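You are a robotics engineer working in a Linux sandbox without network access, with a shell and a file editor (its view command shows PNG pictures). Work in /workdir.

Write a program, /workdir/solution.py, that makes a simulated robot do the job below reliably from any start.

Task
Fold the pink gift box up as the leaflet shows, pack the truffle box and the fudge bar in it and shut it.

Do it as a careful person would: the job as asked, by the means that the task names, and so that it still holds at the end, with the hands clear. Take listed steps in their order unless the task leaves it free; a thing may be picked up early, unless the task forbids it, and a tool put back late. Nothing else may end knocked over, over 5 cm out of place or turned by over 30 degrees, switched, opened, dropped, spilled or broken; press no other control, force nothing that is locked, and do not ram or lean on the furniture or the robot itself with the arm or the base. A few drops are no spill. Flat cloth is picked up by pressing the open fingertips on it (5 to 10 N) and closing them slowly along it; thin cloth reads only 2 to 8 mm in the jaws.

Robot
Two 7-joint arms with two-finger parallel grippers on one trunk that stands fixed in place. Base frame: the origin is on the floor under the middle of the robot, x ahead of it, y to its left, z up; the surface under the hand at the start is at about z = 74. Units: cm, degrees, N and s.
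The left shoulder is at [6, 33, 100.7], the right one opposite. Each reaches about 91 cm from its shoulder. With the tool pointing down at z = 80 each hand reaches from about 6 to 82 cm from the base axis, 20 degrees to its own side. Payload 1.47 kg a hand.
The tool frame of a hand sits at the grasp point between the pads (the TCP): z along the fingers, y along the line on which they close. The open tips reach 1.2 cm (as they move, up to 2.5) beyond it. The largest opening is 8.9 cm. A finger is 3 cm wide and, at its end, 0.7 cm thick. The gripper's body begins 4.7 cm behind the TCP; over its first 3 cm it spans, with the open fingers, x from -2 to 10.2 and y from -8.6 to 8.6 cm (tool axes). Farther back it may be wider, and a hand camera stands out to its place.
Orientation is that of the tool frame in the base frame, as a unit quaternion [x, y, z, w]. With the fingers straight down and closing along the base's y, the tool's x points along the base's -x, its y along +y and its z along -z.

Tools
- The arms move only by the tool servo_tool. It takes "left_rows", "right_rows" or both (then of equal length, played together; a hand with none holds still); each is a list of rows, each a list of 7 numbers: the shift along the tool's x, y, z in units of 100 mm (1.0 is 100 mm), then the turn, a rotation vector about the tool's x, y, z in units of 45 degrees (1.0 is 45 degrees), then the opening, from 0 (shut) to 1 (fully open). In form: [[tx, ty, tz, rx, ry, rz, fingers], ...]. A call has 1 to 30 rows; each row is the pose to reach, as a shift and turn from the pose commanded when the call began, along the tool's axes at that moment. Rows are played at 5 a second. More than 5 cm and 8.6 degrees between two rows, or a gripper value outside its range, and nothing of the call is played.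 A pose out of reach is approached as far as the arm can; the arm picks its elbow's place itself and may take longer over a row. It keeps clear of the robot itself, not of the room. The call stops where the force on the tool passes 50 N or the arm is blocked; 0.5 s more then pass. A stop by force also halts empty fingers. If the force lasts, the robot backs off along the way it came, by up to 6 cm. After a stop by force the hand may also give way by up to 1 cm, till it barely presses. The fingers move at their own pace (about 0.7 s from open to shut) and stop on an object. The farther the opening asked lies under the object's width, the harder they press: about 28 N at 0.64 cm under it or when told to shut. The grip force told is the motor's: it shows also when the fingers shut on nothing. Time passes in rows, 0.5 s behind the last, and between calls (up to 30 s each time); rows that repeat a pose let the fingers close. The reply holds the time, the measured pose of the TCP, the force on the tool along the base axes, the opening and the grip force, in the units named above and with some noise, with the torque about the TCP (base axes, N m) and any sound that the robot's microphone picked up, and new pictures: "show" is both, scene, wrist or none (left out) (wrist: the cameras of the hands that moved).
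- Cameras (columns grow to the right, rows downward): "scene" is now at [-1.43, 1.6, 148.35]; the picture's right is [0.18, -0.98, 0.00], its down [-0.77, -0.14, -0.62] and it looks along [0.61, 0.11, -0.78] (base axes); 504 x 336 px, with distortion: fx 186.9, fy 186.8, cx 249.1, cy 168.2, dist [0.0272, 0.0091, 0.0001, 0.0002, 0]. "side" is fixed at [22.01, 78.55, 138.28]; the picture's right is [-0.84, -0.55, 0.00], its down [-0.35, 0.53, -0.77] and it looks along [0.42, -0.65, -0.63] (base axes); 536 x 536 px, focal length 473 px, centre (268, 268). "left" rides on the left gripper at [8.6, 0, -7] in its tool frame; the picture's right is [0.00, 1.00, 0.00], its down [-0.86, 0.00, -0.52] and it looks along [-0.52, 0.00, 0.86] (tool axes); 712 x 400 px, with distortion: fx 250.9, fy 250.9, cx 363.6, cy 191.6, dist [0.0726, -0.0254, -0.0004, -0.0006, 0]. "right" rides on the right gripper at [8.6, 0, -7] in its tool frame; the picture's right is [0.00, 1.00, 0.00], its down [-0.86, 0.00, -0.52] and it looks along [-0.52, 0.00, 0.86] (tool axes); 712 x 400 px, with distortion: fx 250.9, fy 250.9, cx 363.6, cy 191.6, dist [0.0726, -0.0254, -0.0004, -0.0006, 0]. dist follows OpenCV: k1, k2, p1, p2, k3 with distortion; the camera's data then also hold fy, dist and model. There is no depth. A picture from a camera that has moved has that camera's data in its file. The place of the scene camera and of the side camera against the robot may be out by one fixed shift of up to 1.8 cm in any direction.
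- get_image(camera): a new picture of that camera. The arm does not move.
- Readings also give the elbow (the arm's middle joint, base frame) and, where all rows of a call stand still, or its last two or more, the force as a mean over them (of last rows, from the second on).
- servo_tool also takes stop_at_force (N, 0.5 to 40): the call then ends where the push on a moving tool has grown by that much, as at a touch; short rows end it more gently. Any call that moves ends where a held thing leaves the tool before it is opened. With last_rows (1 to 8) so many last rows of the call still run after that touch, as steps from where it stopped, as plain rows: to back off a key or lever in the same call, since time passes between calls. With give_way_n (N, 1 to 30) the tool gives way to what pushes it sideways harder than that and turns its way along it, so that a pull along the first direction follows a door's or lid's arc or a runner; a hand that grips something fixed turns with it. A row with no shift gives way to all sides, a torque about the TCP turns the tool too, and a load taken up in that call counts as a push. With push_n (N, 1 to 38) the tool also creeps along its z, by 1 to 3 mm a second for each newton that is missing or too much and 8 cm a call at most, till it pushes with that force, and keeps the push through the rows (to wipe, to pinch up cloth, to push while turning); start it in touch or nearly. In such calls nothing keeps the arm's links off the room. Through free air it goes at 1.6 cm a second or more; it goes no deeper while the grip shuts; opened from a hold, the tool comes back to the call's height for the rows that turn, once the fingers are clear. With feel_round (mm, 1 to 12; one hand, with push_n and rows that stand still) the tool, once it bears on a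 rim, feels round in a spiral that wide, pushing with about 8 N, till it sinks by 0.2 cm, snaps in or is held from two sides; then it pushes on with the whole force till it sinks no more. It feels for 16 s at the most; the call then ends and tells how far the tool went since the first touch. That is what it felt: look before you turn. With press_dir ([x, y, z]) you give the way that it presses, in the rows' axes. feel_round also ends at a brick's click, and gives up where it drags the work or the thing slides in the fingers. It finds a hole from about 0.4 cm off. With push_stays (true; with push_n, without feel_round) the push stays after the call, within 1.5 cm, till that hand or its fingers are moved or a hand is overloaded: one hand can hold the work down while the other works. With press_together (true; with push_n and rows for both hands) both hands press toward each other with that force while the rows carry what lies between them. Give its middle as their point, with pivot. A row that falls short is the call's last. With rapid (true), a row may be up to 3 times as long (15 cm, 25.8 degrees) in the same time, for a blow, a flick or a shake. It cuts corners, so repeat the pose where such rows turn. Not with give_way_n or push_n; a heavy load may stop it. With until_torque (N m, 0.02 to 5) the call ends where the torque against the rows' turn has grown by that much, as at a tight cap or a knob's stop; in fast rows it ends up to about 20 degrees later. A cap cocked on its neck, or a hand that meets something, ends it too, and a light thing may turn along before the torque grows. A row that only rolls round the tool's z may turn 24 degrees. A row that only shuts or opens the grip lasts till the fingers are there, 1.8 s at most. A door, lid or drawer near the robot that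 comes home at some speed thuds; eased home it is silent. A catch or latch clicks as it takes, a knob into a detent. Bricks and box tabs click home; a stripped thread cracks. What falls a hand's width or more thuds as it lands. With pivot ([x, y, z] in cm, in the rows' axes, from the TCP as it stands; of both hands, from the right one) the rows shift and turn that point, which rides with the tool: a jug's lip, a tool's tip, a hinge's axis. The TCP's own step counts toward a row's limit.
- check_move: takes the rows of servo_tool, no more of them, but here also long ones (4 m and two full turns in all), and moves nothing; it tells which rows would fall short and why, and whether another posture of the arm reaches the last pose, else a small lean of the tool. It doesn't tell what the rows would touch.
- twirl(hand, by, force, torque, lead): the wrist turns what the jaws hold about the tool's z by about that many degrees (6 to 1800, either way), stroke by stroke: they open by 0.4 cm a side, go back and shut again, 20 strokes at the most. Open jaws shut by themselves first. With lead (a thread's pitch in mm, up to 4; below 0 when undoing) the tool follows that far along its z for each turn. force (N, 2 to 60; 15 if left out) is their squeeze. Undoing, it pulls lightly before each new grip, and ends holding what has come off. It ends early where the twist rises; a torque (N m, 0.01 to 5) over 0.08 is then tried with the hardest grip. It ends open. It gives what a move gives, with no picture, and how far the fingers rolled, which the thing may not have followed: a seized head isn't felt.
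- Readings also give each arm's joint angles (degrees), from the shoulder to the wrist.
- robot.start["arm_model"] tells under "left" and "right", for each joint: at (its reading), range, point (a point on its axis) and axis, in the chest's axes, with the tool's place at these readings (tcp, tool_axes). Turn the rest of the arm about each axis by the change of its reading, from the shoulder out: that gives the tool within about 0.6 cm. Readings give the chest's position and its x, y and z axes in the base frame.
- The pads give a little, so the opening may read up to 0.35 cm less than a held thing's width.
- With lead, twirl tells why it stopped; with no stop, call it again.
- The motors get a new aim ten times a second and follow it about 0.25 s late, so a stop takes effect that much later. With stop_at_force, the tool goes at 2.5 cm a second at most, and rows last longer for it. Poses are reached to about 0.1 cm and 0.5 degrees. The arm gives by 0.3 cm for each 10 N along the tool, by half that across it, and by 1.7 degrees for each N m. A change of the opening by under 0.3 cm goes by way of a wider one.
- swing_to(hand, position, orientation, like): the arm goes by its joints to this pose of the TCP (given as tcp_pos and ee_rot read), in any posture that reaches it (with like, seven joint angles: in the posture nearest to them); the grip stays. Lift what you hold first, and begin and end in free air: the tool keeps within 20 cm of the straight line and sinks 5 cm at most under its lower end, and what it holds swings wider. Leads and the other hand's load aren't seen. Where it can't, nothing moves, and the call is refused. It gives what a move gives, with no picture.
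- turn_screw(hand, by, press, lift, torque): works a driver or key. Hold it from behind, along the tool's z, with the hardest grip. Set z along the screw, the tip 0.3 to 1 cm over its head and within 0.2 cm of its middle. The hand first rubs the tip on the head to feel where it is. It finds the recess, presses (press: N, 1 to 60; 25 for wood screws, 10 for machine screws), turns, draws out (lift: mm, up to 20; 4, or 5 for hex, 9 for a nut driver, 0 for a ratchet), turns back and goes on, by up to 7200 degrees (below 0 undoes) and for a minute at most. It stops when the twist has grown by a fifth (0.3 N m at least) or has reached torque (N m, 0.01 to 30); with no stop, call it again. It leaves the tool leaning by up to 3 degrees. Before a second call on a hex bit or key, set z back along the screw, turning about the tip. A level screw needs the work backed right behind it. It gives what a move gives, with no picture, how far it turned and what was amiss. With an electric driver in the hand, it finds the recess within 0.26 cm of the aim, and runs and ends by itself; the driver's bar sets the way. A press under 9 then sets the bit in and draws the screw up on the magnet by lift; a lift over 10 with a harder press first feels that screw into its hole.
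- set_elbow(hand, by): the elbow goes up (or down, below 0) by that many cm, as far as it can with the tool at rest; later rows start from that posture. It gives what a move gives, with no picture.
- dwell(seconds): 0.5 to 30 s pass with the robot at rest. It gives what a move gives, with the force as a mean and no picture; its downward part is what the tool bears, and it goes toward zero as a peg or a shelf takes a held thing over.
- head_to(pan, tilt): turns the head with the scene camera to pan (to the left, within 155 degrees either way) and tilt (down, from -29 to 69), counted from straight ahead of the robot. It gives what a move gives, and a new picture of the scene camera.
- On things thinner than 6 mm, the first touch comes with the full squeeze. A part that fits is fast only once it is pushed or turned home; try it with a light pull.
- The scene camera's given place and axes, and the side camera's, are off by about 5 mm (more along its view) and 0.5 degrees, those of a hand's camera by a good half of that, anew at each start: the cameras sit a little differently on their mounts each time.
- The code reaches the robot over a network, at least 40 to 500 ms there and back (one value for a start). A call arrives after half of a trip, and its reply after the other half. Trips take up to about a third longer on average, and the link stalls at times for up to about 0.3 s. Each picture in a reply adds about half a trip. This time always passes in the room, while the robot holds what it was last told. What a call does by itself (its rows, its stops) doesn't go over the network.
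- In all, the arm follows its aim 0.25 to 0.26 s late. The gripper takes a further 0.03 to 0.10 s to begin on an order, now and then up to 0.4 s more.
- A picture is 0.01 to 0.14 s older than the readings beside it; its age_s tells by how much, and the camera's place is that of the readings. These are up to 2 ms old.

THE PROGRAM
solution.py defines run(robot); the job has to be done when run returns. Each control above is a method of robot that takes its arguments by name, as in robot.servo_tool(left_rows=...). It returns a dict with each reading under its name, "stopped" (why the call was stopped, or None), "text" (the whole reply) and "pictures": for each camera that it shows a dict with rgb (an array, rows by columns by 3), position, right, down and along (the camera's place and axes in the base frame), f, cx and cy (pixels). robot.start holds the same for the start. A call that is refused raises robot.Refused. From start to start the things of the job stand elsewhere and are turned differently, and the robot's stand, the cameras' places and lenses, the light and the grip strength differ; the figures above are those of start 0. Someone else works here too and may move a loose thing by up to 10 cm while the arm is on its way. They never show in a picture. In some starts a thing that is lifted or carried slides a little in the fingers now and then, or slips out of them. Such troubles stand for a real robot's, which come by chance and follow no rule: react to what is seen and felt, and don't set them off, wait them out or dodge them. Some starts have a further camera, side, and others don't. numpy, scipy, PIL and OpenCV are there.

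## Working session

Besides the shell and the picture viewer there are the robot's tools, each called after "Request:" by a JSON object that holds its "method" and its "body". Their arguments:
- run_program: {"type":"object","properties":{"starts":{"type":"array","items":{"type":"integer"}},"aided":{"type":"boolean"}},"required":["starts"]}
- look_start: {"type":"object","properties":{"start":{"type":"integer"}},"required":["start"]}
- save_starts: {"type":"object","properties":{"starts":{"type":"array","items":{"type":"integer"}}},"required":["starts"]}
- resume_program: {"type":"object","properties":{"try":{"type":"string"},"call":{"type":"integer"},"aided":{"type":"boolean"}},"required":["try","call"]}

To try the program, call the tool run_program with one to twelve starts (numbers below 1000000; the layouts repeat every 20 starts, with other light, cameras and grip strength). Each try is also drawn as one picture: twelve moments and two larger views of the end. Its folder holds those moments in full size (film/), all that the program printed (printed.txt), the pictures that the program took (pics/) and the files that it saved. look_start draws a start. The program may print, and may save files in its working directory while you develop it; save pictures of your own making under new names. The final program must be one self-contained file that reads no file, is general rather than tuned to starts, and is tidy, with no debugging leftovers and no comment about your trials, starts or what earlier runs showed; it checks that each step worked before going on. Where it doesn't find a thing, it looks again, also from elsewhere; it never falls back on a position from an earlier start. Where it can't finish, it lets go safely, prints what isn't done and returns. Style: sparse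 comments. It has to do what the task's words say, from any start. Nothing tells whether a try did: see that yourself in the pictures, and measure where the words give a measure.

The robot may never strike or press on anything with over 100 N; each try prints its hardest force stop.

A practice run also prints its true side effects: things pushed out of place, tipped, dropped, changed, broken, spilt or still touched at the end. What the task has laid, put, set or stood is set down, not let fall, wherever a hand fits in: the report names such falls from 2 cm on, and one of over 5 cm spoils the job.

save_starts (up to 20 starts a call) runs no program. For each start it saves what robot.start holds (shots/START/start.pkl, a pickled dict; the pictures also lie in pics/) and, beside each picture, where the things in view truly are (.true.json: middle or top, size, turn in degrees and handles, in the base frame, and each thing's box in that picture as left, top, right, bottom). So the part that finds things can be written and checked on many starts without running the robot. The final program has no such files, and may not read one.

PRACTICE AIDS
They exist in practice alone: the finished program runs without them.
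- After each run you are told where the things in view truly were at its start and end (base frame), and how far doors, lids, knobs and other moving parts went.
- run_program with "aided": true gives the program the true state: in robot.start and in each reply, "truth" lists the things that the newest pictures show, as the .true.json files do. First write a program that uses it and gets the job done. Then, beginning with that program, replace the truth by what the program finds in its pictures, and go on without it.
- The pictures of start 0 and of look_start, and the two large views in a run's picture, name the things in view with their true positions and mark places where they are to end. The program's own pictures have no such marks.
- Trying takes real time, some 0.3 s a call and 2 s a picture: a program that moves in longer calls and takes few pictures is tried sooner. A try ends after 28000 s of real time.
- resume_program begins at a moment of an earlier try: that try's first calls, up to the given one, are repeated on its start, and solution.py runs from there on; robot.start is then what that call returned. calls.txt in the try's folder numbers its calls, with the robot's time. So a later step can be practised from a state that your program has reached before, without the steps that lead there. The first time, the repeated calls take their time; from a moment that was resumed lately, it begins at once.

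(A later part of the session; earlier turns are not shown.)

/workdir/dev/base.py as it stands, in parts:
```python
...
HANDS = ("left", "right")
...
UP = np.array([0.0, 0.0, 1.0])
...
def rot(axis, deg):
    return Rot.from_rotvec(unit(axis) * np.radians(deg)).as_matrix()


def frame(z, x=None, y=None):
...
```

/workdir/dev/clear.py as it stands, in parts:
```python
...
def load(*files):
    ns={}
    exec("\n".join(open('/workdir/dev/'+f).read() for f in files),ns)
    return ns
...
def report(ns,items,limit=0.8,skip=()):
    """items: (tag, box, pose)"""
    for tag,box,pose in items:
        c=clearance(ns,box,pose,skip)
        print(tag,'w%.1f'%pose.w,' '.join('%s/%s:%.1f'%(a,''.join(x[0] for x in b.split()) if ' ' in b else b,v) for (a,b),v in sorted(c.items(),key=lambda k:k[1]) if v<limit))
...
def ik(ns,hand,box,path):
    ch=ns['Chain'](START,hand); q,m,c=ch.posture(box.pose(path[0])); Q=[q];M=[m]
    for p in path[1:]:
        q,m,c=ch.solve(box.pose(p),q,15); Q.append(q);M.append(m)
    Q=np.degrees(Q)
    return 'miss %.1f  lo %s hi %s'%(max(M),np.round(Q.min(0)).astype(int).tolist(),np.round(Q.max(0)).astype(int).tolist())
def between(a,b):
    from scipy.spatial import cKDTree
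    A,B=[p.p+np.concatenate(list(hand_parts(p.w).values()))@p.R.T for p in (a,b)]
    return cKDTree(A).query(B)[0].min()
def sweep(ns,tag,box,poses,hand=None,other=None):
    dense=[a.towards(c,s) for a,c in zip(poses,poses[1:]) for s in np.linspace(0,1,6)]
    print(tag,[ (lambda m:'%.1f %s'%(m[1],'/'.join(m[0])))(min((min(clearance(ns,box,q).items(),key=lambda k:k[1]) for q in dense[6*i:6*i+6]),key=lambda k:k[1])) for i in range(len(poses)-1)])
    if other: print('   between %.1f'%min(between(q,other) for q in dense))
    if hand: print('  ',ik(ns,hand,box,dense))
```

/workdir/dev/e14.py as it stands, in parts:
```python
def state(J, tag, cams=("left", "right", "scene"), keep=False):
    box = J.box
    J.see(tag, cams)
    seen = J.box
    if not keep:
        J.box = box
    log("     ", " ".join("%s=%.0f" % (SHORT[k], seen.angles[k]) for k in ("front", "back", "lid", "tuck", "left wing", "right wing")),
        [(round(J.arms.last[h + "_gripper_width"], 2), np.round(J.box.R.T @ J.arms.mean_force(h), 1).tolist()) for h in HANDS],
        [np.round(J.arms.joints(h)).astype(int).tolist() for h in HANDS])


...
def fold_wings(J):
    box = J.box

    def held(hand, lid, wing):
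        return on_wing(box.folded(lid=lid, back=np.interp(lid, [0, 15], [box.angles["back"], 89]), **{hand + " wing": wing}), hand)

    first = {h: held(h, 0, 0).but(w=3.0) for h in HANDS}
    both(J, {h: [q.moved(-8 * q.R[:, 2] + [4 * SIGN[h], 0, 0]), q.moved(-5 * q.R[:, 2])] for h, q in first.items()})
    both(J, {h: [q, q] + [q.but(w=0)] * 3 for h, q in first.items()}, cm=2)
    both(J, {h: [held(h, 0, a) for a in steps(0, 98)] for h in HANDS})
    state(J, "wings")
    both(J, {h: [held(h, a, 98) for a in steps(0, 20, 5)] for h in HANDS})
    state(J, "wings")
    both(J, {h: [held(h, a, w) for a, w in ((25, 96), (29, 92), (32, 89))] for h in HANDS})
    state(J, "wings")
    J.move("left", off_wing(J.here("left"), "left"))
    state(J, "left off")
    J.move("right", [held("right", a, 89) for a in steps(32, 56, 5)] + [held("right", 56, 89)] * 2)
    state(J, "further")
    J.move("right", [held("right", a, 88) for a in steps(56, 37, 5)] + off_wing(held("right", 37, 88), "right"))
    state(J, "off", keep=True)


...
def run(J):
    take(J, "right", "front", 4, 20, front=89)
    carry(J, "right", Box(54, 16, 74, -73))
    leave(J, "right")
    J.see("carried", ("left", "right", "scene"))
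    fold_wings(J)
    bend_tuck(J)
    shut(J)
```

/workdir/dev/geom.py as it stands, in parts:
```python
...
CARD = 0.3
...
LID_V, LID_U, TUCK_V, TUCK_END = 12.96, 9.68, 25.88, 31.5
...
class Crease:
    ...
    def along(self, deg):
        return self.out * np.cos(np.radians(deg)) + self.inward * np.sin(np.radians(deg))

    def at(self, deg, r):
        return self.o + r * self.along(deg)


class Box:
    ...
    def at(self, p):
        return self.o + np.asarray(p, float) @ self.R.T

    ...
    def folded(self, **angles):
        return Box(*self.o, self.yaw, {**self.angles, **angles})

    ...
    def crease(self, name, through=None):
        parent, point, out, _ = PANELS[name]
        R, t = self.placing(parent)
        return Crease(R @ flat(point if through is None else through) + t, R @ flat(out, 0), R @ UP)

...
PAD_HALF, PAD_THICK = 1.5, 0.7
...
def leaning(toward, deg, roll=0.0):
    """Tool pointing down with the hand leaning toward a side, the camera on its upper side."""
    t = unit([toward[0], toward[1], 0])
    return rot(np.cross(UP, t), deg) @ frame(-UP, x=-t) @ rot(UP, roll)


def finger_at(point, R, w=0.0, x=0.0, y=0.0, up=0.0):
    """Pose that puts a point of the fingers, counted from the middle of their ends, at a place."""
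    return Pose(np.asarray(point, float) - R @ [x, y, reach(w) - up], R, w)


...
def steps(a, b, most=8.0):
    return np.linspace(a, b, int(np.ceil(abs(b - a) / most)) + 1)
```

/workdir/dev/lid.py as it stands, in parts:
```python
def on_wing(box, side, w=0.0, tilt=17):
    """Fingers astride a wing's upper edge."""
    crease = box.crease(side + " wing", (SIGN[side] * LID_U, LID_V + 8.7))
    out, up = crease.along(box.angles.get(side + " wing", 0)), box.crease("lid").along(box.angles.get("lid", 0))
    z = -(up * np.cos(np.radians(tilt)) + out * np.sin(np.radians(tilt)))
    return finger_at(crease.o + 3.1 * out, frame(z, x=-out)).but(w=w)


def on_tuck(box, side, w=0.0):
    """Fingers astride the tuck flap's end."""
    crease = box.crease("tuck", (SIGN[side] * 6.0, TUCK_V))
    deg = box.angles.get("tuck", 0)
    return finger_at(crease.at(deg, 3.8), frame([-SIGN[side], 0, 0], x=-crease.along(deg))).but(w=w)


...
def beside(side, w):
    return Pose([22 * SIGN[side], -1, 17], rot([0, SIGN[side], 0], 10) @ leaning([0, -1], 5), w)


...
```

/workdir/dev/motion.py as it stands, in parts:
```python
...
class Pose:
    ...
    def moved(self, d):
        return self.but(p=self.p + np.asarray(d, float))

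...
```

View /workdir/start0/pics/000_side.png

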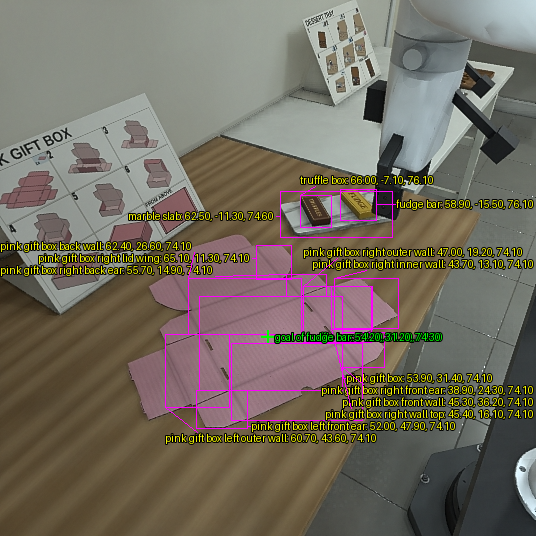

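```bash
cd /workdir/dev; ./lg 2 260; ls /workdir/runs | tail -5; ls /workdir/runs/033*/ /workdir/pics; tail -15 /workdir/runs/033*/calls.txt
```

```text
== 032_start7/
start [t=544] front=89 back=85 Lt=82 Lfe=90 Lw=1 Ro=90 Rt=80 Ri=99 Rbe=90 moved [-0.2, -0.1] 0.3
carried [t=544] 
wings [t=554] Lw=98 Rw=98 Lo=90 Li=98 Lbe=90 moved [-0.2, -0.2] -0.3
      front=89 back=85 lid=0 tuck=1 Lw=98 Rw=98 [(0.29, [-1.7, -0.3, -2.2]), (0.29, [1.4, 0.3, 2.0])] [[9, 10, 0, 116, -7, 43, 22], [64, 43, -38, 74, 18, 62, 37]]
wings [t=556] back=90 lid=18 Lw=99 Rw=98 Lo=90 Li=98 moved [-0.2, 0.0] -0.5
      front=89 back=90 lid=18 tuck=1 Lw=99 Rw=98 [(0.29, [-2.5, 0.8, -0.5]), (0.29, [2.3, 0.4, 1.2])] [[6, -1, -3, 143, -62, 5, 72], [94, 37, -56, 109, 4, 25, 56]]
wings [t=558] back=91 lid=29 Lw=89 Rw=89 Lo=90 Li=98
      front=89 back=91 lid=29 tuck=1 Lw=89 Rw=89 [(0.29, [-2.8, -0.2, 1.5]), (0.29, [2.7, 1.6, 1.2])] [[7, 0, -1, 139, -147, 8, 150], [106, 45, -65, 122, -1, 7, 60]]
left off [t=562] back=91 lid=29 Lw=84 Rw=89 Lo=90 Li=98 moved [-0.3, 0.1] -0.3
      front=89 back=91 lid=29 tuck=1 Lw=84 Rw=89 [(2.41, [-0.1, -0.6, -0.5]), (0.29, [0.0, 0.0, 3.0])] [[-157, -46, 118, 85, -127, -77, 135], [106, 45, -65, 122, -1, 6, 60]]
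further [t=565] back=91 lid=54 Lw=88 Rw=89 Lo=90 Li=98 moved [-0.2, 0.4] -0.5
      front=89 back=91 lid=54 tuck=1 Lw=88 Rw=89 [(2.41, [0.2, -0.0, -0.2]), (0.33, [-0.3, -0.8, 2.8])] [[-157, -46, 118, 85, -127, -77, 135], [122, 84, -71, 128, 12, -6, 81]]
off [t=570] back=91 lid=36 Lw=86 Rw=86 Lo=90 Li=98 moved [-0.1, 0.3] -0.3
      front=89 back=91 lid=36 tuck=1 Lw=86 Rw=86 [(2.41, [-0.5, -0.2, 0.7]), (2.4, [0.2, -0.5, 0.1])] [[-157, -46, 120, 85, -128, -76, 136], [67, 19, -44, 110, 27, 49, 10]]
   ! {'left': 14.7} left hand out of reach, approached as far as the arm can: row 2 (row 2: joint 1, 6 at its end (1 is at the shoulder); short by 0.3 cm and 0.0 degrees)
STOP the left hand was held up
== 033_start7/
start [t=529] back=84 Lt=82 Lfe=90 Lw=1 Ro=90 Rt=80 Ri=99 Rfe=90 Rbe=90
took right 0.32 [-0.5 -1.   2.2]
carried [t=543] 
   ! {'left': 5.9, 'right': 6.4} right hand out of reach, approached as far as the arm can: row 6 (row 6: the arm is stretched; short by 2.6 cm and 5.0 degrees)
STOP held up
029_start7
030_start7
031_start7
032_start7
033_start7
/workdir/pics:
a.png
all_scene.png
all_side.png
blank0.png
fing.png
hand.png
leaf.png
ortho_all.png

/workdir/runs/033_start7/:
calls.txt
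film
film.png
log.txt
pics
printed.txt
solution.py
407 528.7 s get_image
408 528.8 s get_image
409 529.0 s get_image
410 529.1 s get_image
411 529.2 s get_image
412 531.1 s servo_tool
413 534.0 s servo_tool
414 535.8 s servo_tool
415 538.6 s servo_tool
416 540.2 s servo_tool
417 542.6 s servo_tool
418 542.7 s get_image
419 542.9 s get_image
420 543.0 s get_image
421 545.9 s servo_tool
```

```bash
cd /workdir/dev; cat > t1.py <<'EOF'
from clear import *
ns=load('base.py','kin.py','motion.py','geom.py','work.py','walls.py','sides.py','lid.py','pack.py'); globals().update(ns)
tray={'front':89,'back':84,'lid':0}
for h in HANDS: tray.update({h+' outer':90,h+' top':80,h+' inner':99,h+' front ear':90,h+' back ear':90})
for x,y,yaw in ((52,18,-90),(54,16,-73),(50,15,-73),(48,15,-73),(52,10,-80),(52,5,-85),(54,0,-90),(50,20,-68),(46,25,-62)):
    box=Box(x,y,74,yaw,tray)
    def held(hand, lid, wing):
        return on_wing(box.folded(lid=lid, back=np.interp(lid, [0, 15], [box.angles["back"], 89]), **{hand + " wing": wing}), hand)
    print(x,y,yaw)
    for h in HANDS:
        q=held(h,0,0)
        path=[q.moved(-5*q.R[:,2]),q]+[held(h,0,a) for a in steps(0,98)]+[held(h,a,95) for a in steps(0,32 if h=='left' else 56,4)]
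        print('  ',h,ik(ns,h,box,path))
EOF
python3 t1.py
```

```text
52 18 -90
   left miss 0.0  lo [-12, -9, -14, 90, -143, 0, -101] hi [18, 22, 12, 152, 18, 77, 150]
   right miss 0.0  lo [25, 21, -7, 69, -102, 34, -67] hi [68, 38, 3, 120, 17, 72, 154]
54 16 -73
   left miss 0.0  lo [-8, -9, 0, 104, -100, 19, -88] hi [15, 14, 4, 151, 20, 68, 130]
   right miss 4.1  lo [23, 21, -13, 21, -137, 13, -79] hi [50, 68, 8, 126, 14, 93, 163]
50 15 -73
   left miss 0.0  lo [-7, -16, 0, 113, -95, 21, -88] hi [19, 7, 7, 158, 21, 66, 129]
   right miss 0.0  lo [25, 16, -8, 44, -134, 16, -81] hi [48, 51, 4, 133, 16, 88, 165]
48 15 -73
   left miss 0.0  lo [-7, -20, -1, 118, -92, 21, -89] hi [19, 3, 9, 162, 21, 66, 128]
   right miss 0.0  lo [25, 13, -7, 56, -132, 17, -82] hi [52, 43, 4, 136, 16, 83, 165]
52 10 -80
   left miss 0.0  lo [-1, -8, 0, 103, -100, 20, -87] hi [23, 15, 4, 150, 20, 68, 130]
   right miss 0.0  lo [19, 12, -6, 63, -130, 18, -81] hi [47, 40, 3, 137, 17, 80, 165]
52 5 -85
   left miss 0.0  lo [4, -3, -1, 97, -99, 20, -86] hi [28, 19, 2, 146, 20, 70, 129]
   right miss 0.0  lo [15, 6, -3, 78, -127, 20, -83] hi [47, 31, 3, 143, 18, 75, 166]
54 0 -90
   left miss 0.0  lo [9, 4, -2, 83, -100, 19, -84] hi [31, 29, 3, 137, 18, 74, 127]
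   right miss 0.0  lo [9, 4, -2, 83, -127, 19, -84] hi [42, 28, 3, 146, 18, 74, 167]
50 20 -68
   left miss 0.0  lo [-13, -20, 0, 116, -96, 19, -90] hi [11, 5, 9, 161, 21, 66, 129]
   right miss 78.7  lo [29, 54, -17, -3, -48, 81, -80] hi [48, 118, 8, 37, 13, 152, 26]
46 25 -62
   left miss 0.0  lo [-21, -34, -1, 125, -88, 17, -92] hi [2, -4, 13, 172, 21, 66, 122]
   right miss 16.8  lo [31, 24, -15, 19, -138, 11, -80] hi [61, 75, 11, 122, 13, 105, 162]
```

View /workdir/pics/leaf.png

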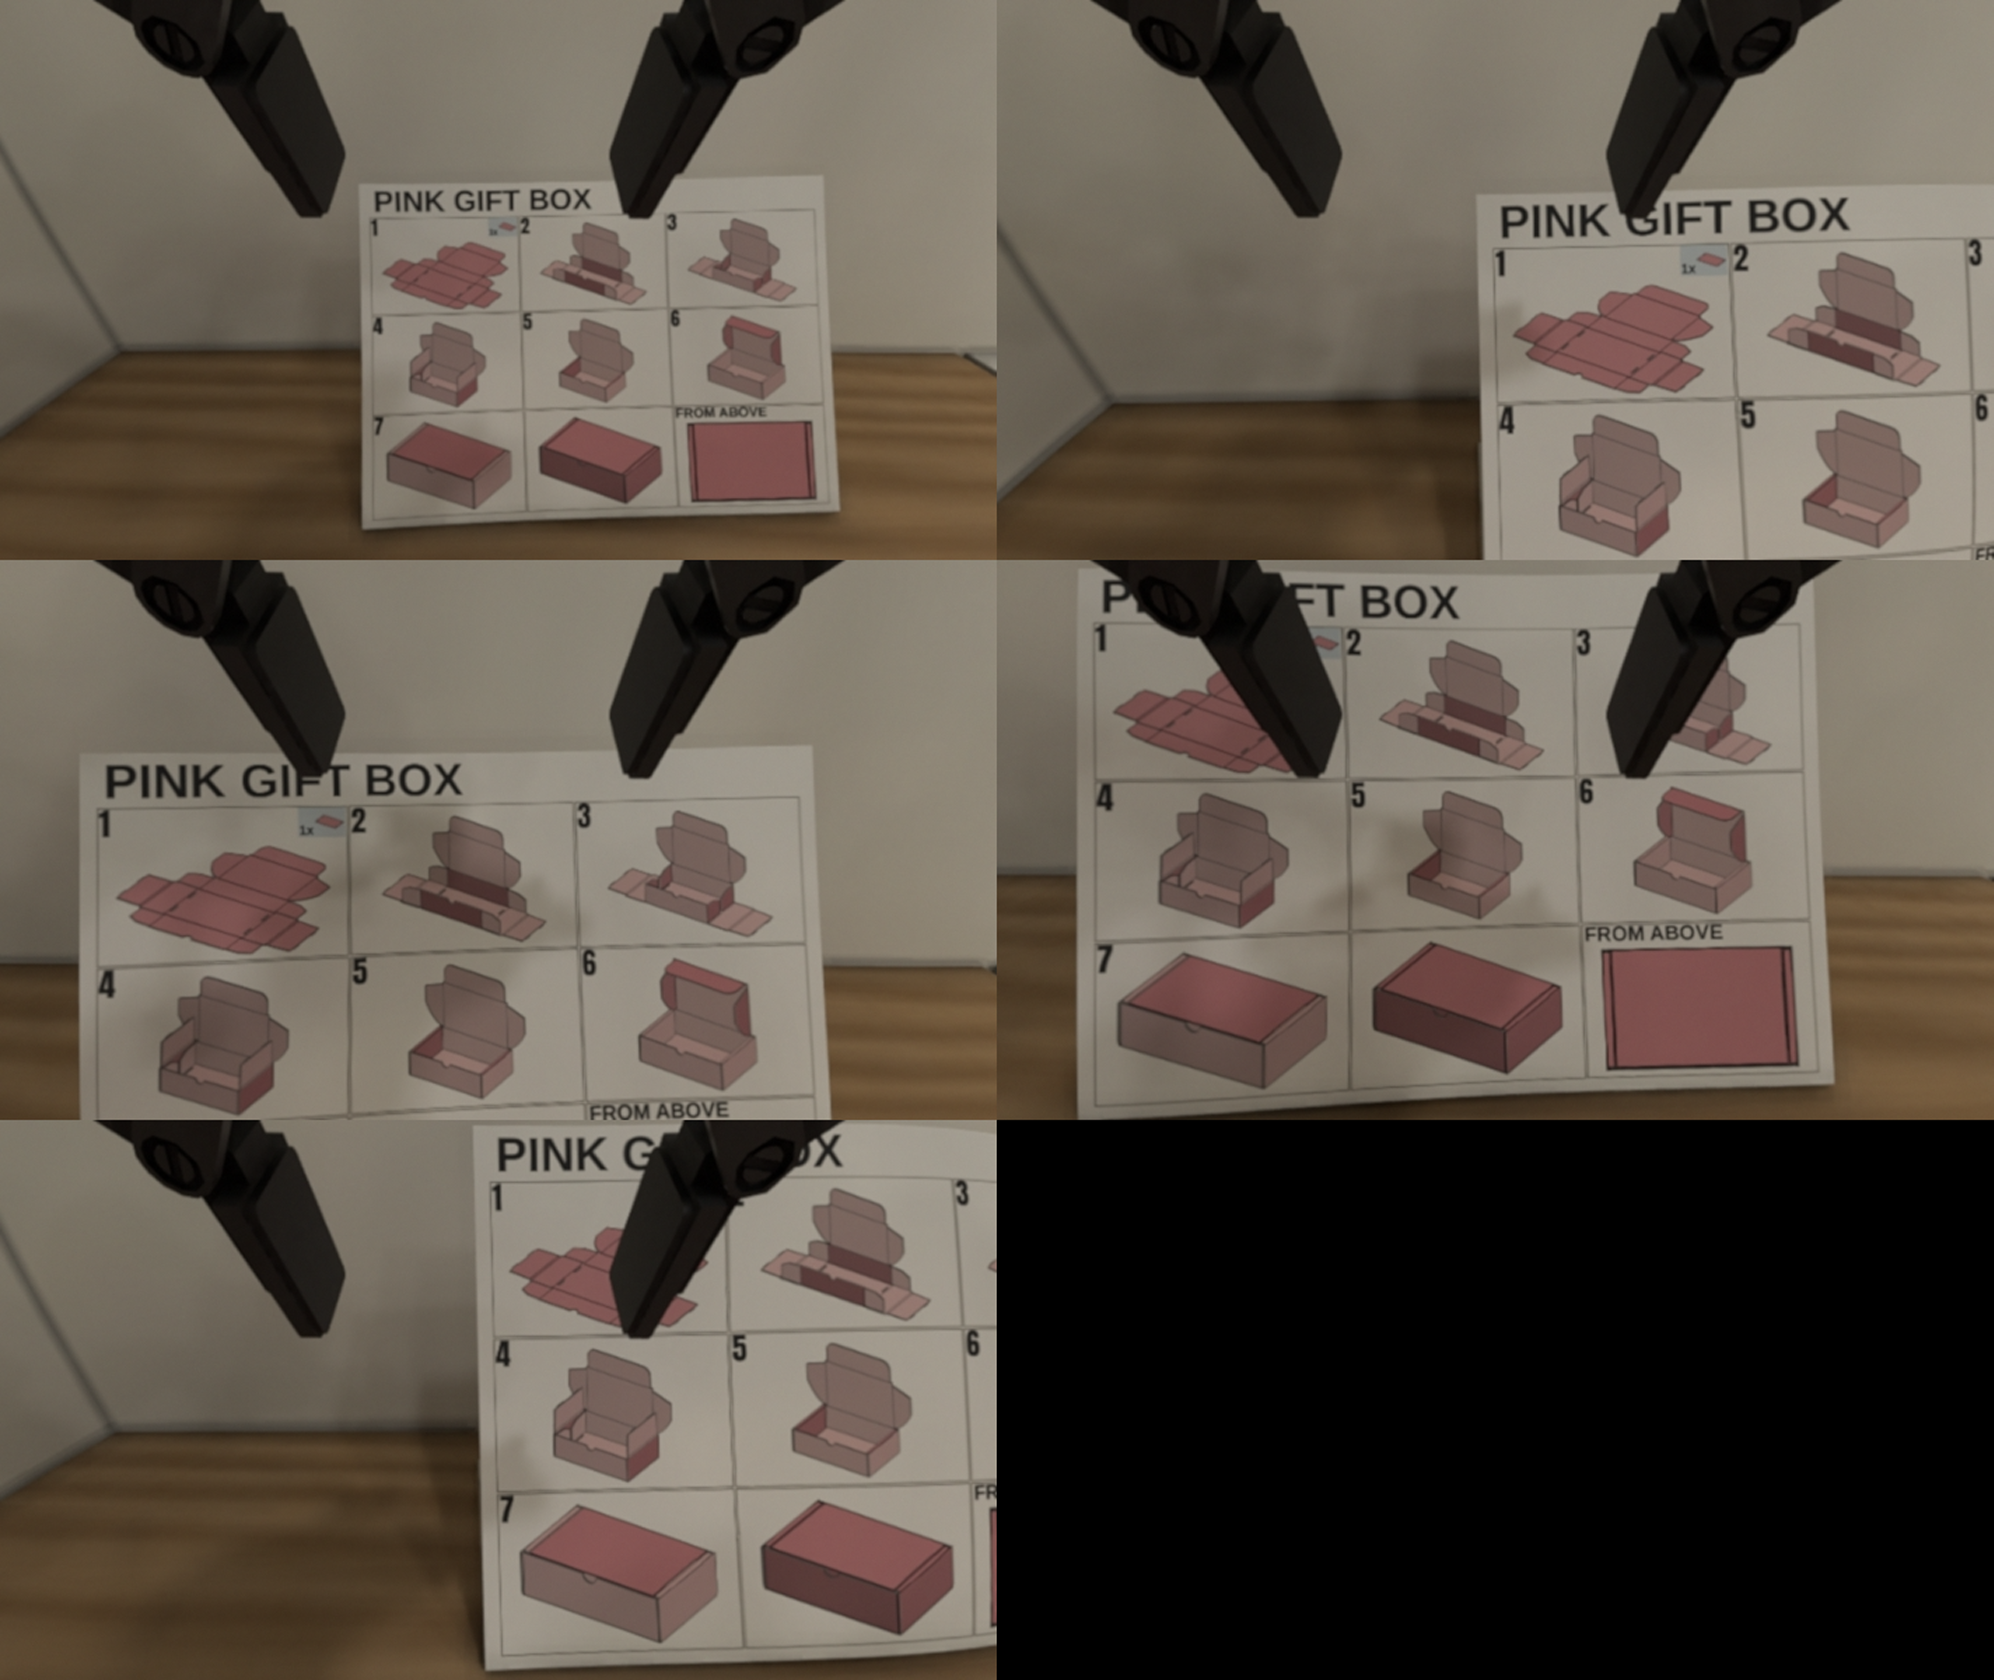

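```bash
cd /workdir/dev; sed -i 's/Box(54, 16, 74, -73)/Box(50, 14, 74, -74)/; s/q.moved(-8 \* q.R\[:, 2\] + \[4 \* SIGN\[h\], 0, 0\])/q.moved(-5 * q.R[:, 2] + [6 * SIGN[h], 0, 0])/' e14.py; ./build.sh base.py kin.py motion.py geom.py work.py walls.py sides.py table.py pack.py lid.py aid.py e14.py; grep -n "6 \* SIGN" e14.py
```

```text
26:    both(J, {h: [q.moved(-5 * q.R[:, 2] + [6 * SIGN[h], 0, 0]), q.moved(-5 * q.R[:, 2])] for h, q in first.items()})
```

Request:
{"method": "resume_program", "body": {"try": "029_start7", "call": 408, "aided": true}}

```text
start 7: the program ran to its end; ended at 651 s after 106 calls; force stops 0; side effects: none; picture: runs/034_start7/film.png
truly, at the start (base frame, cm): pink gift box middle [48.2, 17.1, 74.1], turned -87.0 degrees; truffle box middle [61.8, -11.3, 76.1], turned 131.0 degrees; pink gift box inside top [48.6, 17.2, 74.3], turned -87.0 degrees; fudge bar middle [54.0, -19.0, 76.1], turned 138.0 degrees; pink gift box left front ear middle [37.7, 30.0, 74.1], turned to -0.0 degrees (shut 90.0, open 0.0); pink gift box left outer wall middle [47.4, 31.1, 74.1], turned to 0.0 degrees (shut 90.0, open 0.0); pink gift box right inner wall middle [49.5, -3.7, 74.1], turned to 0.0 degrees (shut 90.0, open 0.0); pink gift box left wall top middle [47.2, 34.6, 74.1], turned to 0.0 degrees (shut 90.0, open 0.0); marble slab middle [57.9, -15.2, 74.6], turned 135.0 degrees; pink gift box front wall middle [38.4, 16.6, 74.1], turned to 0.0 degrees (shut 90.0, open 0.0); pink gift box left inner wall middle [47.0, 38.0, 74.1], turned to 0.0 degrees (shut 90.0, open 0.0); pink gift box right wall top middle [49.3, -0.3, 74.1], turned to 0.0 degrees (shut 90.0, open 0.0); pink gift box left back ear middle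 [57.1, 31.2, 74.1], turned to 0.0 degrees (shut 90.0, open 0.0); pink gift box right front ear middle [39.4, 3.1, 74.1], turned to -0.0 degrees (shut 90.0, open 0.0); pink gift box right outer wall middle [49.0, 3.2, 74.1], turned to 0.0 degrees (shut 90.0, open 0.0); pink gift box back wall middle [58.0, 17.7, 74.1], turned to -0.0 degrees (shut 90.0, open 0.0)
truly, at the end (base frame, cm): pink gift box middle [50.9, 14.8, 74.1], turned -70.0 degrees; fudge bar middle [51.7, 11.6, 75.2], turned 20.0 degrees; pink gift box left wall top middle [47.3, 24.6, 80.5], turned to 81.4 degrees (shut 90.0, open 0.0); pink gift box left lid wing middle [47.0, 23.8, 80.6], turned to 88.5 degrees (shut 90.0, open 0.0); pink gift box right wall top middle [54.5, 4.9, 80.5], turned to 80.6 degrees (shut 90.0, open 0.0); pink gift box right lid wing middle [53.7, 5.4, 80.6], turned to 88.5 degrees (shut 90.0, open 0.0); pink gift box left outer wall middle [47.2, 25.0, 77.3], turned to 89.6 degrees (shut 90.0, open 0.0); pink gift box left inner wall middle [47.4, 24.3, 77.4], turned to 97.9 degrees (shut 90.0, open 0.0); marble slab middle [57.9, -15.2, 74.6], turned 135.0 degrees; pink gift box right outer wall middle [54.6, 4.6, 77.3], turned to 89.6 degrees (shut 90.0, open 0.0); pink gift box right inner wall middle [54.4, 5.2, 77.5], turned to 98.7 degrees (shut 90.0, open 0.0); pink gift box tuck flap middle [43.2, 12.0, 84.1], turned to 41.3 degrees (shut 90.0, open 0.0); pink gift box lid middle [51.3, 14.9, 82.8], turned to 67.7 degrees (shut 90.0, open 0.0); pink gift box front wall middle [44.6, 12.5, 77.3], turned to 88.4 degrees (shut 90.0, open 0.0); pink gift box back wall middle [57.1, 17.0, 77.3], turned to 91.2 degrees (shut 90.0, open 0.0)
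truly, parts that move: pink gift box left front ear turns from 90 (shut) to 0 (open) degrees: -0 at the start, -0 to 89.6 on the way, 89.6 at the end; pink gift box left outer wall turns from 90 (shut) to 0 (open) degrees: 0 at the start, 0 to 89.6 on the way, 89.6 at the end; pink gift box right inner wall turns from 90 (shut) to 0 (open) degrees: 0 at the start, 0 to 98.9 on the way, 98.7 at the end; pink gift box left wall top turns from 90 (shut) to 0 (open) degrees: 0 at the start, 0 to 81.5 on the way, 81.4 at the end; pink gift box front wall turns from 90 (shut) to 0 (open) degrees: 0 at the start, 0 to 88.4 on the way, 88.4 at the end; pink gift box left inner wall turns from 90 (shut) to 0 (open) degrees: 0 at the start, 0 to 97.9 on the way, 97.9 at the end; pink gift box right wall top turns from 90 (shut) to 0 (open) degrees: 0 at the start, 0 to 80.6 on the way, 80.6 at the end; pink gift box left back ear turns from 90 (shut) to 0 (open) degrees: 0 at the start, 0 to 89.6 on the way, 89.6 at the end
```

```bash
cd /workdir/dev; ./lg 1 260
```

```text
== 034_start7/
start [t=529] back=84 Lt=82 Lfe=90 Lw=1 Ro=90 Rt=80 Ri=99 Rfe=90 Rbe=90
took right 0.32 [ 0.1 -1.5  2.4]
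carried [t=544]  moved [-0.2, -0.0] 0.4
wings [t=554] Lw=99 Rw=97 Lo=90 Li=98 Lbe=90 moved [-0.1, -0.2] -1.0
      front=88 back=84 lid=-0 tuck=1 Lw=99 Rw=97 [(0.27, [-1.1, -1.1, 2.2]), (0.29, [2.5, 0.1, 0.5])] [[-18, -4, 31, 131, -8, 44, 44], [67, 34, -36, 87, 16, 55, 21]]
wings [t=556] back=90 lid=18 Lw=99 Rw=98 Lo=90 Li=98 moved [-0.1, 0.1] -0.9
      front=88 back=90 lid=18 tuck=1 Lw=99 Rw=98 [(0.27, [-2.6, 0.3, 2.0]), (0.29, [3.6, -1.6, 2.9])] [[-29, -23, 49, 157, -27, 12, 72], [96, 24, -55, 125, -3, 10, 44]]
wings [t=558] back=91 lid=29 Lw=89 Rw=89 Lo=90 Li=98 moved [-0.0, 0.2] -0.4
      front=88 back=91 lid=29 tuck=1 Lw=89 Rw=89 [(0.35, [-2.2, -0.1, -1.3]), (0.29, [3.7, -0.3, 5.6])] [[-46, -41, 69, 167, -34, -10, 81], [106, 33, -65, 136, -6, -13, 46]]
left off [t=561] back=91 lid=29 Lw=84 Rw=89 Lo=90 Li=98 moved [-0.3, 0.2] -0.2
      front=88 back=91 lid=29 tuck=1 Lw=84 Rw=89 [(2.4, [-0.5, 0.8, -0.2]), (0.29, [1.1, -1.3, 5.4])] [[22, -23, -29, 149, -3, 44, 13], [106, 34, -65, 136, -6, -13, 46]]
further [t=564] back=91 lid=54 Lw=88 Rw=89 Lo=90 Li=98 moved [-0.1, 0.2] 0.2
      front=88 back=91 lid=54 tuck=1 Lw=88 Rw=89 [(2.4, [-0.2, 0.1, -0.1]), (0.29, [0.6, 0.1, 2.2])] [[22, -23, -29, 150, -3, 44, 13], [115, 70, -60, 142, 23, -40, 58]]
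off [t=568] back=91 lid=37 Lw=86 Rw=86 Lo=90 Li=98 moved [-0.2, 0.3] 0.2
      front=88 back=91 lid=37 tuck=1 Lw=86 Rw=86 [(2.4, [0.5, 0.7, 0.2]), (2.42, [0.4, -0.3, 0.6])] [[22, -23, -29, 150, -3, 44, 13], [63, 20, -42, 109, 29, 53, -10]]
tuck gripped [t=576] lid=36
      front=88 back=91 lid=36 tuck=2 Lw=86 Rw=86 [(0.02, [-0.0, 0.0, -0.0]), (0.27, [-0.4, -0.0, 0.3])] [[34, 14, -25, 117, 29, 54, 7], [33, 35, -19, 109, 97, 99, 0]]
tuck [t=579] tuck=41 moved [0.1, 0.8] 0.3 tilt 3
      front=88 back=91 lid=37 tuck=41 Lw=87 Rw=87 [(0.02, [0.2, 1.6, 0.8]), (0.32, [-0.3, -1.7, 0.0])] [[34, 14, -25, 117, 29, 54, 7], [33, 37, -20, 111, 96, 100, -47]]
tuck [t=582] tuck=92 moved [0.1, 0.6] -0.1 tilt 2
      front=88 back=91 lid=37 tuck=92 Lw=87 Rw=88 [(0.02, [-0.4, 1.5, 0.5]), (0.32, [-0.1, -1.0, 0.0])] [[34, 14, -25, 117, 29, 54, 7], [33, 43, -20, 107, 98, 101, -99]]
tuck left [t=588] tuck=48 moved [0.2, 0.1] -0.1
      front=88 back=91 lid=36 tuck=48 Lw=86 Rw=86 [(0.02, [-0.1, -0.8, -0.4]), (0.0, [0.3, -1.3, 1.3])] [[34, 14, -25, 117, 29, 54, 7], [66, 22, -46, 107, 32, 55, -12]]
tucking 48 72 [t=593] lid=48 tuck=67 Lw=88 Rw=88
      front=88 back=91 lid=48 tuck=67 Lw=88 Rw=88 [(0.02, [0.1, 0.2, 0.3]), (0.0, [-0.9, -0.8, 2.1])] [[34, 14, -24, 119, 29, 52, 7], [82, 13, -34, 127, -69, 10, 92]]
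tucking 55 100 [t=595] lid=65 tuck=66 Lw=88 Rw=88 moved [-0.1, 0.8] 1.2
      front=88 back=91 lid=65 tuck=66 Lw=88 Rw=88 [(0.02, [0.2, 0.1, 0.0]), (0.0, [-0.1, -1.0, 1.8])] [[34, 14, -24, 120, 29, 51, 7], [85, 20, -37, 125, -87, 6, 114]]
tucking 63 116 [t=598] lid=70 tuck=64 Lw=88 Rw=88 moved [-0.1, 2.1] 0.4
      front=88 back=91 lid=70 tuck=64 Lw=88 Rw=88 [(0.02, [0.1, 0.0, -0.0]), (0.0, [0.2, -0.9, 1.8])] [[34, 14, -24, 121, 30, 50, 7], [84, 24, -37, 122, -92, 4, 119]]
tucking 70 108 [t=600] lid=72 tuck=55 Lw=89 Rw=89 moved [-0.1, 2.1] 0.4
      front=88 back=91 lid=72 tuck=55 Lw=89 Rw=89 [(0.02, [0.4, 1.9, 1.9]), (0.0, [-0.0, -0.3, 0.2])] [[35, 14, -23, 123, 30, 49, 7], [84, 23, -37, 123, -93, 5, 120]]
   reposture right [ 87. -12. -60. 127.  -2.  53.  12.]
entered [t=610] lid=73 Lw=89 Rw=89 moved [-0.1, 2.1] 0.5
      front=88 back=91 lid=73 tuck=48 Lw=89 Rw=89 [(0.02, [0.2, 0.1, 1.6]), (8.86, [-0.1, 0.4, 0.2])] [[35, 14, -23, 123, 30, 49, 7], [10, -5, -3, 135, 62, 61, -120]]
shutting [t=612] lid=80 Lw=89 Rw=89 moved [-0.2, 1.2] 2.3
      front=88 back=91 lid=80 tuck=47 Lw=89 Rw=89 [(0.02, [0.3, 0.8, 2.1]), (8.86, [0.1, -0.0, 0.0])] [[36, 12, -23, 126, 31, 46, 7], [10, -5, -3, 135, 62, 61, -120]]
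shutting [t=614] lid=84 Lw=89 Rw=89 moved [-0.2, 0.8] 3.5
      front=88 back=91 lid=84 tuck=47 Lw=89 Rw=89 [(0.02, [-0.4, 1.5, 3.2]), (8.86, [-0.0, -0.2, -0.1])] [[36, 11, -22, 128, 31, 45, 7], [10, -5, -3, 135, 62, 61, -120]]
shutting [t=616] lid=86 tuck=46 Lw=89 Rw=89 moved [-0.2, 0.7] 3.5
      front=88 back=91 lid=86 tuck=46 Lw=89 Rw=89 [(0.02, [-0.4, 2.4, 3.8]), (8.86, [0.1, -0.2, 0.0])] [[36, 11, -22, 129, 31, 44, 7], [10, -5, -3, 135, 62, 61, -120]]
shutting [t=618] lid=86 tuck=42 Lw=89 Rw=89 moved [-0.2, 0.7] 3.5
      front=88 back=91 lid=86 tuck=42 Lw=89 Rw=89 [(0.02, [-1.9, 1.6, 8.0]), (8.86, [-0.2, 0.2, -0.1])] [[36, 11, -22, 129, 31, 44, 7], [10, -5, -3, 135, 62, 61, -120]]
   reposture left [ 24. -18. -36. 135.  -2.  54.   6.]
end [t=630] lid=68 tuck=41 Lw=88 Rw=88 moved [-0.2, 0.7] 3.5
      front=88 back=91 lid=68 tuck=41 Lw=88 Rw=88 [(8.87, [0.3, -0.1, 0.1]), (8.86, [0.0, 0.3, -0.1])] [[-31, 9, -3, 116, 41, 90, -137], [10, -5, -3, 135, 62, 61, -120]]
later [t=630] lid=68 tuck=41 Lw=88 Rw=88 moved [-0.2, 0.7] 3.5
      front=88 back=91 lid=68 tuck=41 Lw=88 Rw=88 [(8.87, [0.3, -0.1, 0.1]), (8.86, [0.0, 0.3, -0.1])] [[-31, 9, -3, 116, 41, 90, -137], [10, -5, -3, 135, 62, 61, -120]]
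```

```bash
cd /workdir/dev; grep -n " 56[6-9]\.\| 570\." /workdir/runs/034*/calls.txt
cat >> lid.py <<'EOF'


def backstop(box, gap=0.0):
    """Open fingers behind the top of the back wall."""
    R = leaning([0, 1], -14) @ rot(UP, 0)
    R = rot([1, 0, 0], -14) @ leaning([0, -1], 0)
    return finger_at(box.crease("back").at(box.angles["back"], 5.4) + [0, CARD / 2 + gap, 0], R, 6.0, x=-PAD_HALF)


def shoehorn(box, past, w=8.0, camera=-1):
    """The rear finger on the lid, the front one at the tuck flap, past its edge by so much."""
    lid, tuck = box.crease("lid"), box.crease("tuck")
    a, t = box.angles["lid"], box.angles["tuck"]
    edge = tuck.at(t, TUCK_END - TUCK_V + min(past, 0)) - tuck.along(t + 90) * CARD / 2
    past = max(past, 0)
    line = lid.at(a, np.linspace(1, 12.5, 200)[:, None]) - lid.along(a + 90) * CARD / 2 - edge
    d = line[np.abs(np.linalg.norm(line, axis=1) - np.hypot(w, past)).argmin()]
    lean = np.degrees(np.arctan2(d[2], d[1]) + np.arctan2(past, w))
    R = rot([1, 0, 0], lean) @ frame(-UP, x=[camera, 0, 0])
    return finger_at(edge + past * R[:, 2] + w / 2 * rot([1, 0, 0], lean)[:, 1], R, w)


TUCKING = [(62, 48, 0.9), (62, 58, 0.9), (62, 70, 0.9), (61.5, 80, 0.8), (61, 90, 0.5), (61, 98, 0.1), (61, 106, -0.3),
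           (63, 109, -1.0), (67, 107, -1.8), (71, 103, -2.6)]
EOF
cat > t1.py <<'EOF'
from clear import *
ns=load('base.py','kin.py','motion.py','geom.py','work.py','walls.py','sides.py','lid.py','pack.py'); globals().update(ns)
tray={'front':88,'back':91,'lid':36,'left wing':88,'right wing':88}
for h in HANDS: tray.update({h+' outer':90,h+' top':80,h+' inner':99,h+' front ear':90,h+' back ear':90})
box=Box(50,14,74,-74,tray)
L=backstop(box); print(L.p,np.round(L.R,2)); report(ns,[('stop',box,L)],2.5)
for cam in (-1,1):
  P=[]
  for a,t,s in TUCKING:
    b=box.folded(lid=a,tuck=t); q=shoehorn(b,s,8.0,cam); P.append(q)
    report(ns,[('%d/%d %s lean %.0f betw %.1f'%(a,t,np.round(q.p,1),np.degrees(np.arccos(-q.R[2,2])),between(L,q)),b,q)],1.5)
  print(ik(ns,'right',box,P))
print(ik(ns,'left',box,[beside('left',6),L.moved([-20,3,8]),L]))
sweep(ns,'left',box,[beside('left',6),L.moved([-19,3,8]),L.moved([0,3,5]),L.moved([0,1,0])],'left')
for a,t in ((36,0),(36,95),(55,70),(72,52),(57,50)):
    b=box.folded(lid=a,tuck=t); q=on_tuck(b,'right'); report(ns,[('%d/%d betw %.1f'%(a,t,between(L,q)),b,q)],2.5,('tuck',))
EOF
python3 t1.py
```

```text
443:443 568.2 s servo_tool
444:444 568.3 s get_image
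445:445 568.4 s get_image
446:446 568.6 s get_image
[0.         8.66923658 7.22391574] [[ 0.    1.    0.  ]
 [ 0.97  0.   -0.24]
 [-0.24  0.   -0.97]]
stop w6.0 pad+/back:0.0 pad-/back:0.0 pad+/lid:0.3 pad-/lid:0.3
62/48 [ 0.  -6.5 11.9] lean 11 betw 5.2 w8.0 pad+/lid:0.0 pad-/tuck:0.0
62/58 [ 0.  -6.2 11.3] lean 16 betw 5.8 w8.0 pad+/lid:0.0 pad-/tuck:0.0
62/70 [ 0.  -5.7 10.7] lean 21 betw 5.9 w8.0 pad+/lid:0.0 pad-/tuck:0.0
61/80 [ 0.  -5.1 10.3] lean 23 betw 5.6 w8.0 pad+/lid:0.0 pad-/tuck:0.0 pad-/front:1.4
61/90 [ 0.  -4.3 10.1] lean 22 betw 4.6 w8.0 pad+/lid:0.0 pad-/tuck:0.1 pad-/front:0.8
61/98 [ 0.  -3.6 10. ] lean 19 betw 3.3 w8.0 pad+/lid:0.0 pad-/tuck:0.1 pad-/front:0.7
61/106 [ 0.  -2.6  9.8] lean 14 betw 1.4 w8.0 pad-/tuck:0.0 pad+/lid:0.0 pad-/front:0.7 link-/tuck:1.3 link-/lid:1.4 body/lid:1.5 body/tuck:1.5
63/109 [ 0.  -2.1  9.7] lean 9 betw 0.2 w8.0 pad+/lid:0.0 pad-/tuck:0.0 link-/tuck:0.9 link-/lid:0.9 pad-/front:1.0 pad-/lid:1.3
67/107 [ 0.  -2.1  9.5] lean 7 betw 0.2 w8.0 pad+/lid:0.0 pad-/tuck:0.0 pad-/lid:0.9 pad-/front:1.0 link-/tuck:1.0 link-/lid:1.1
71/103 [ 0.  -2.3  9.4] lean 5 betw 0.2 w8.0 pad-/tuck:0.0 pad+/lid:0.0 pad-/lid:0.6 pad-/front:0.9 link-/tuck:1.4 link-/lid:1.5
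miss 0.0  lo [49, 23, -6, 92, -26, 26, -55] hi [57, 35, -1, 114, -3, 49, -32]
62/48 [ 0.  -6.5 11.9] lean 11 betw 5.2 w8.0 pad-/lid:0.0 pad+/tuck:0.0
62/58 [ 0.  -6.2 11.3] lean 16 betw 5.8 w8.0 pad-/lid:0.0 pad+/tuck:0.0
62/70 [ 0.  -5.7 10.7] lean 21 betw 5.9 w8.0 pad-/lid:0.0 pad+/tuck:0.0
61/80 [ 0.  -5.1 10.3] lean 23 betw 5.6 w8.0 pad-/lid:0.0 pad+/tuck:0.0 pad+/front:1.4
61/90 [ 0.  -4.3 10.1] lean 22 betw 4.6 w8.0 pad-/lid:0.0 pad+/tuck:0.1 pad+/front:0.8
61/98 [ 0.  -3.6 10. ] lean 19 betw 3.3 w8.0 pad-/lid:0.0 pad+/tuck:0.1 pad+/front:0.7
61/106 [ 0.  -2.6  9.8] lean 14 betw 1.4 w8.0 pad+/tuck:0.0 pad-/lid:0.0 pad+/front:0.7 link+/tuck:1.3 link+/lid:1.4 body/lid:1.5 body/tuck:1.5
63/109 [ 0.  -2.1  9.7] lean 9 betw 0.2 w8.0 pad-/lid:0.0 pad+/tuck:0.0 link+/tuck:0.9 link+/lid:0.9 pad+/front:1.0 pad+/lid:1.3
67/107 [ 0.  -2.1  9.5] lean 7 betw 0.2 w8.0 pad-/lid:0.0 pad+/tuck:0.0 pad+/lid:0.9 pad+/front:1.0 link+/tuck:1.0 link+/lid:1.1
71/103 [ 0.  -2.3  9.4] lean 5 betw 0.2 w8.0 pad+/tuck:0.0 pad-/lid:0.0 pad+/lid:0.6 pad+/front:0.9 link+/tuck:1.4 link+/lid:1.5
miss 0.0  lo [50, 23, -11, 92, -22, 25, 124] hi [62, 35, -2, 114, -2, 49, 145]
miss 0.0  lo [-5, -20, -2, 94, 3, 45, 1] hi [13, 34, 2, 149, 12, 72, 27]
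left ['7.3 pad+/lid', '5.7 pad-/left wing', '1.0 pad+/back']
   miss 0.0  lo [-6, -20, -2, 83, 3, 45, 1] hi [13, 36, 1, 149, 12, 74, 27]
36/0 betw 8.4 w0.0 pad+/lid:2.2 pad-/lid:2.2 link+/lid:2.5 link-/lid:2.5
36/95 betw 8.7 w0.0 pad+/rw:0.1 link+/rw:0.3 pad-/rw:1.3 link-/rw:1.6
55/70 betw 10.2 w0.0 link+/rw:1.2 link+/ro:1.2 link+/rt:1.3 pad+/rw:1.4 link+/rfe:1.7 link+/ri:1.8 link+/front:1.9 pad+/lid:2.1 pad-/lid:2.1 pad-/rw:2.2 body/rt:2.4 link-/rw:2.4
72/52 betw 10.8 w0.0 link+/ro:0.5 link+/rt:0.6 link+/rfe:1.0 link+/front:1.0 pad+/front:1.1 link+/ri:1.1 pad+/rt:1.3 pad+/ro:1.3 pad+/ri:1.4 pad+/rfe:1.4 body/table:1.7 link+/rw:2.0 pad+/lid:2.1 pad-/lid:2.1 pad+/rw:2.3 link+/lid:2.3 link-/lid:2.4 body/rt:2.4 pad-/front:2.4
57/50 betw 9.5 w0.0 link+/ro:1.6 link+/rt:1.6 link+/rfe:2.0 link+/front:2.0 link+/rw:2.1 pad+/lid:2.1 pad-/lid:2.1 link+/ri:2.2 pad+/rw:2.3 link+/lid:2.3 link-/lid:2.4 body/rt:2.5
```

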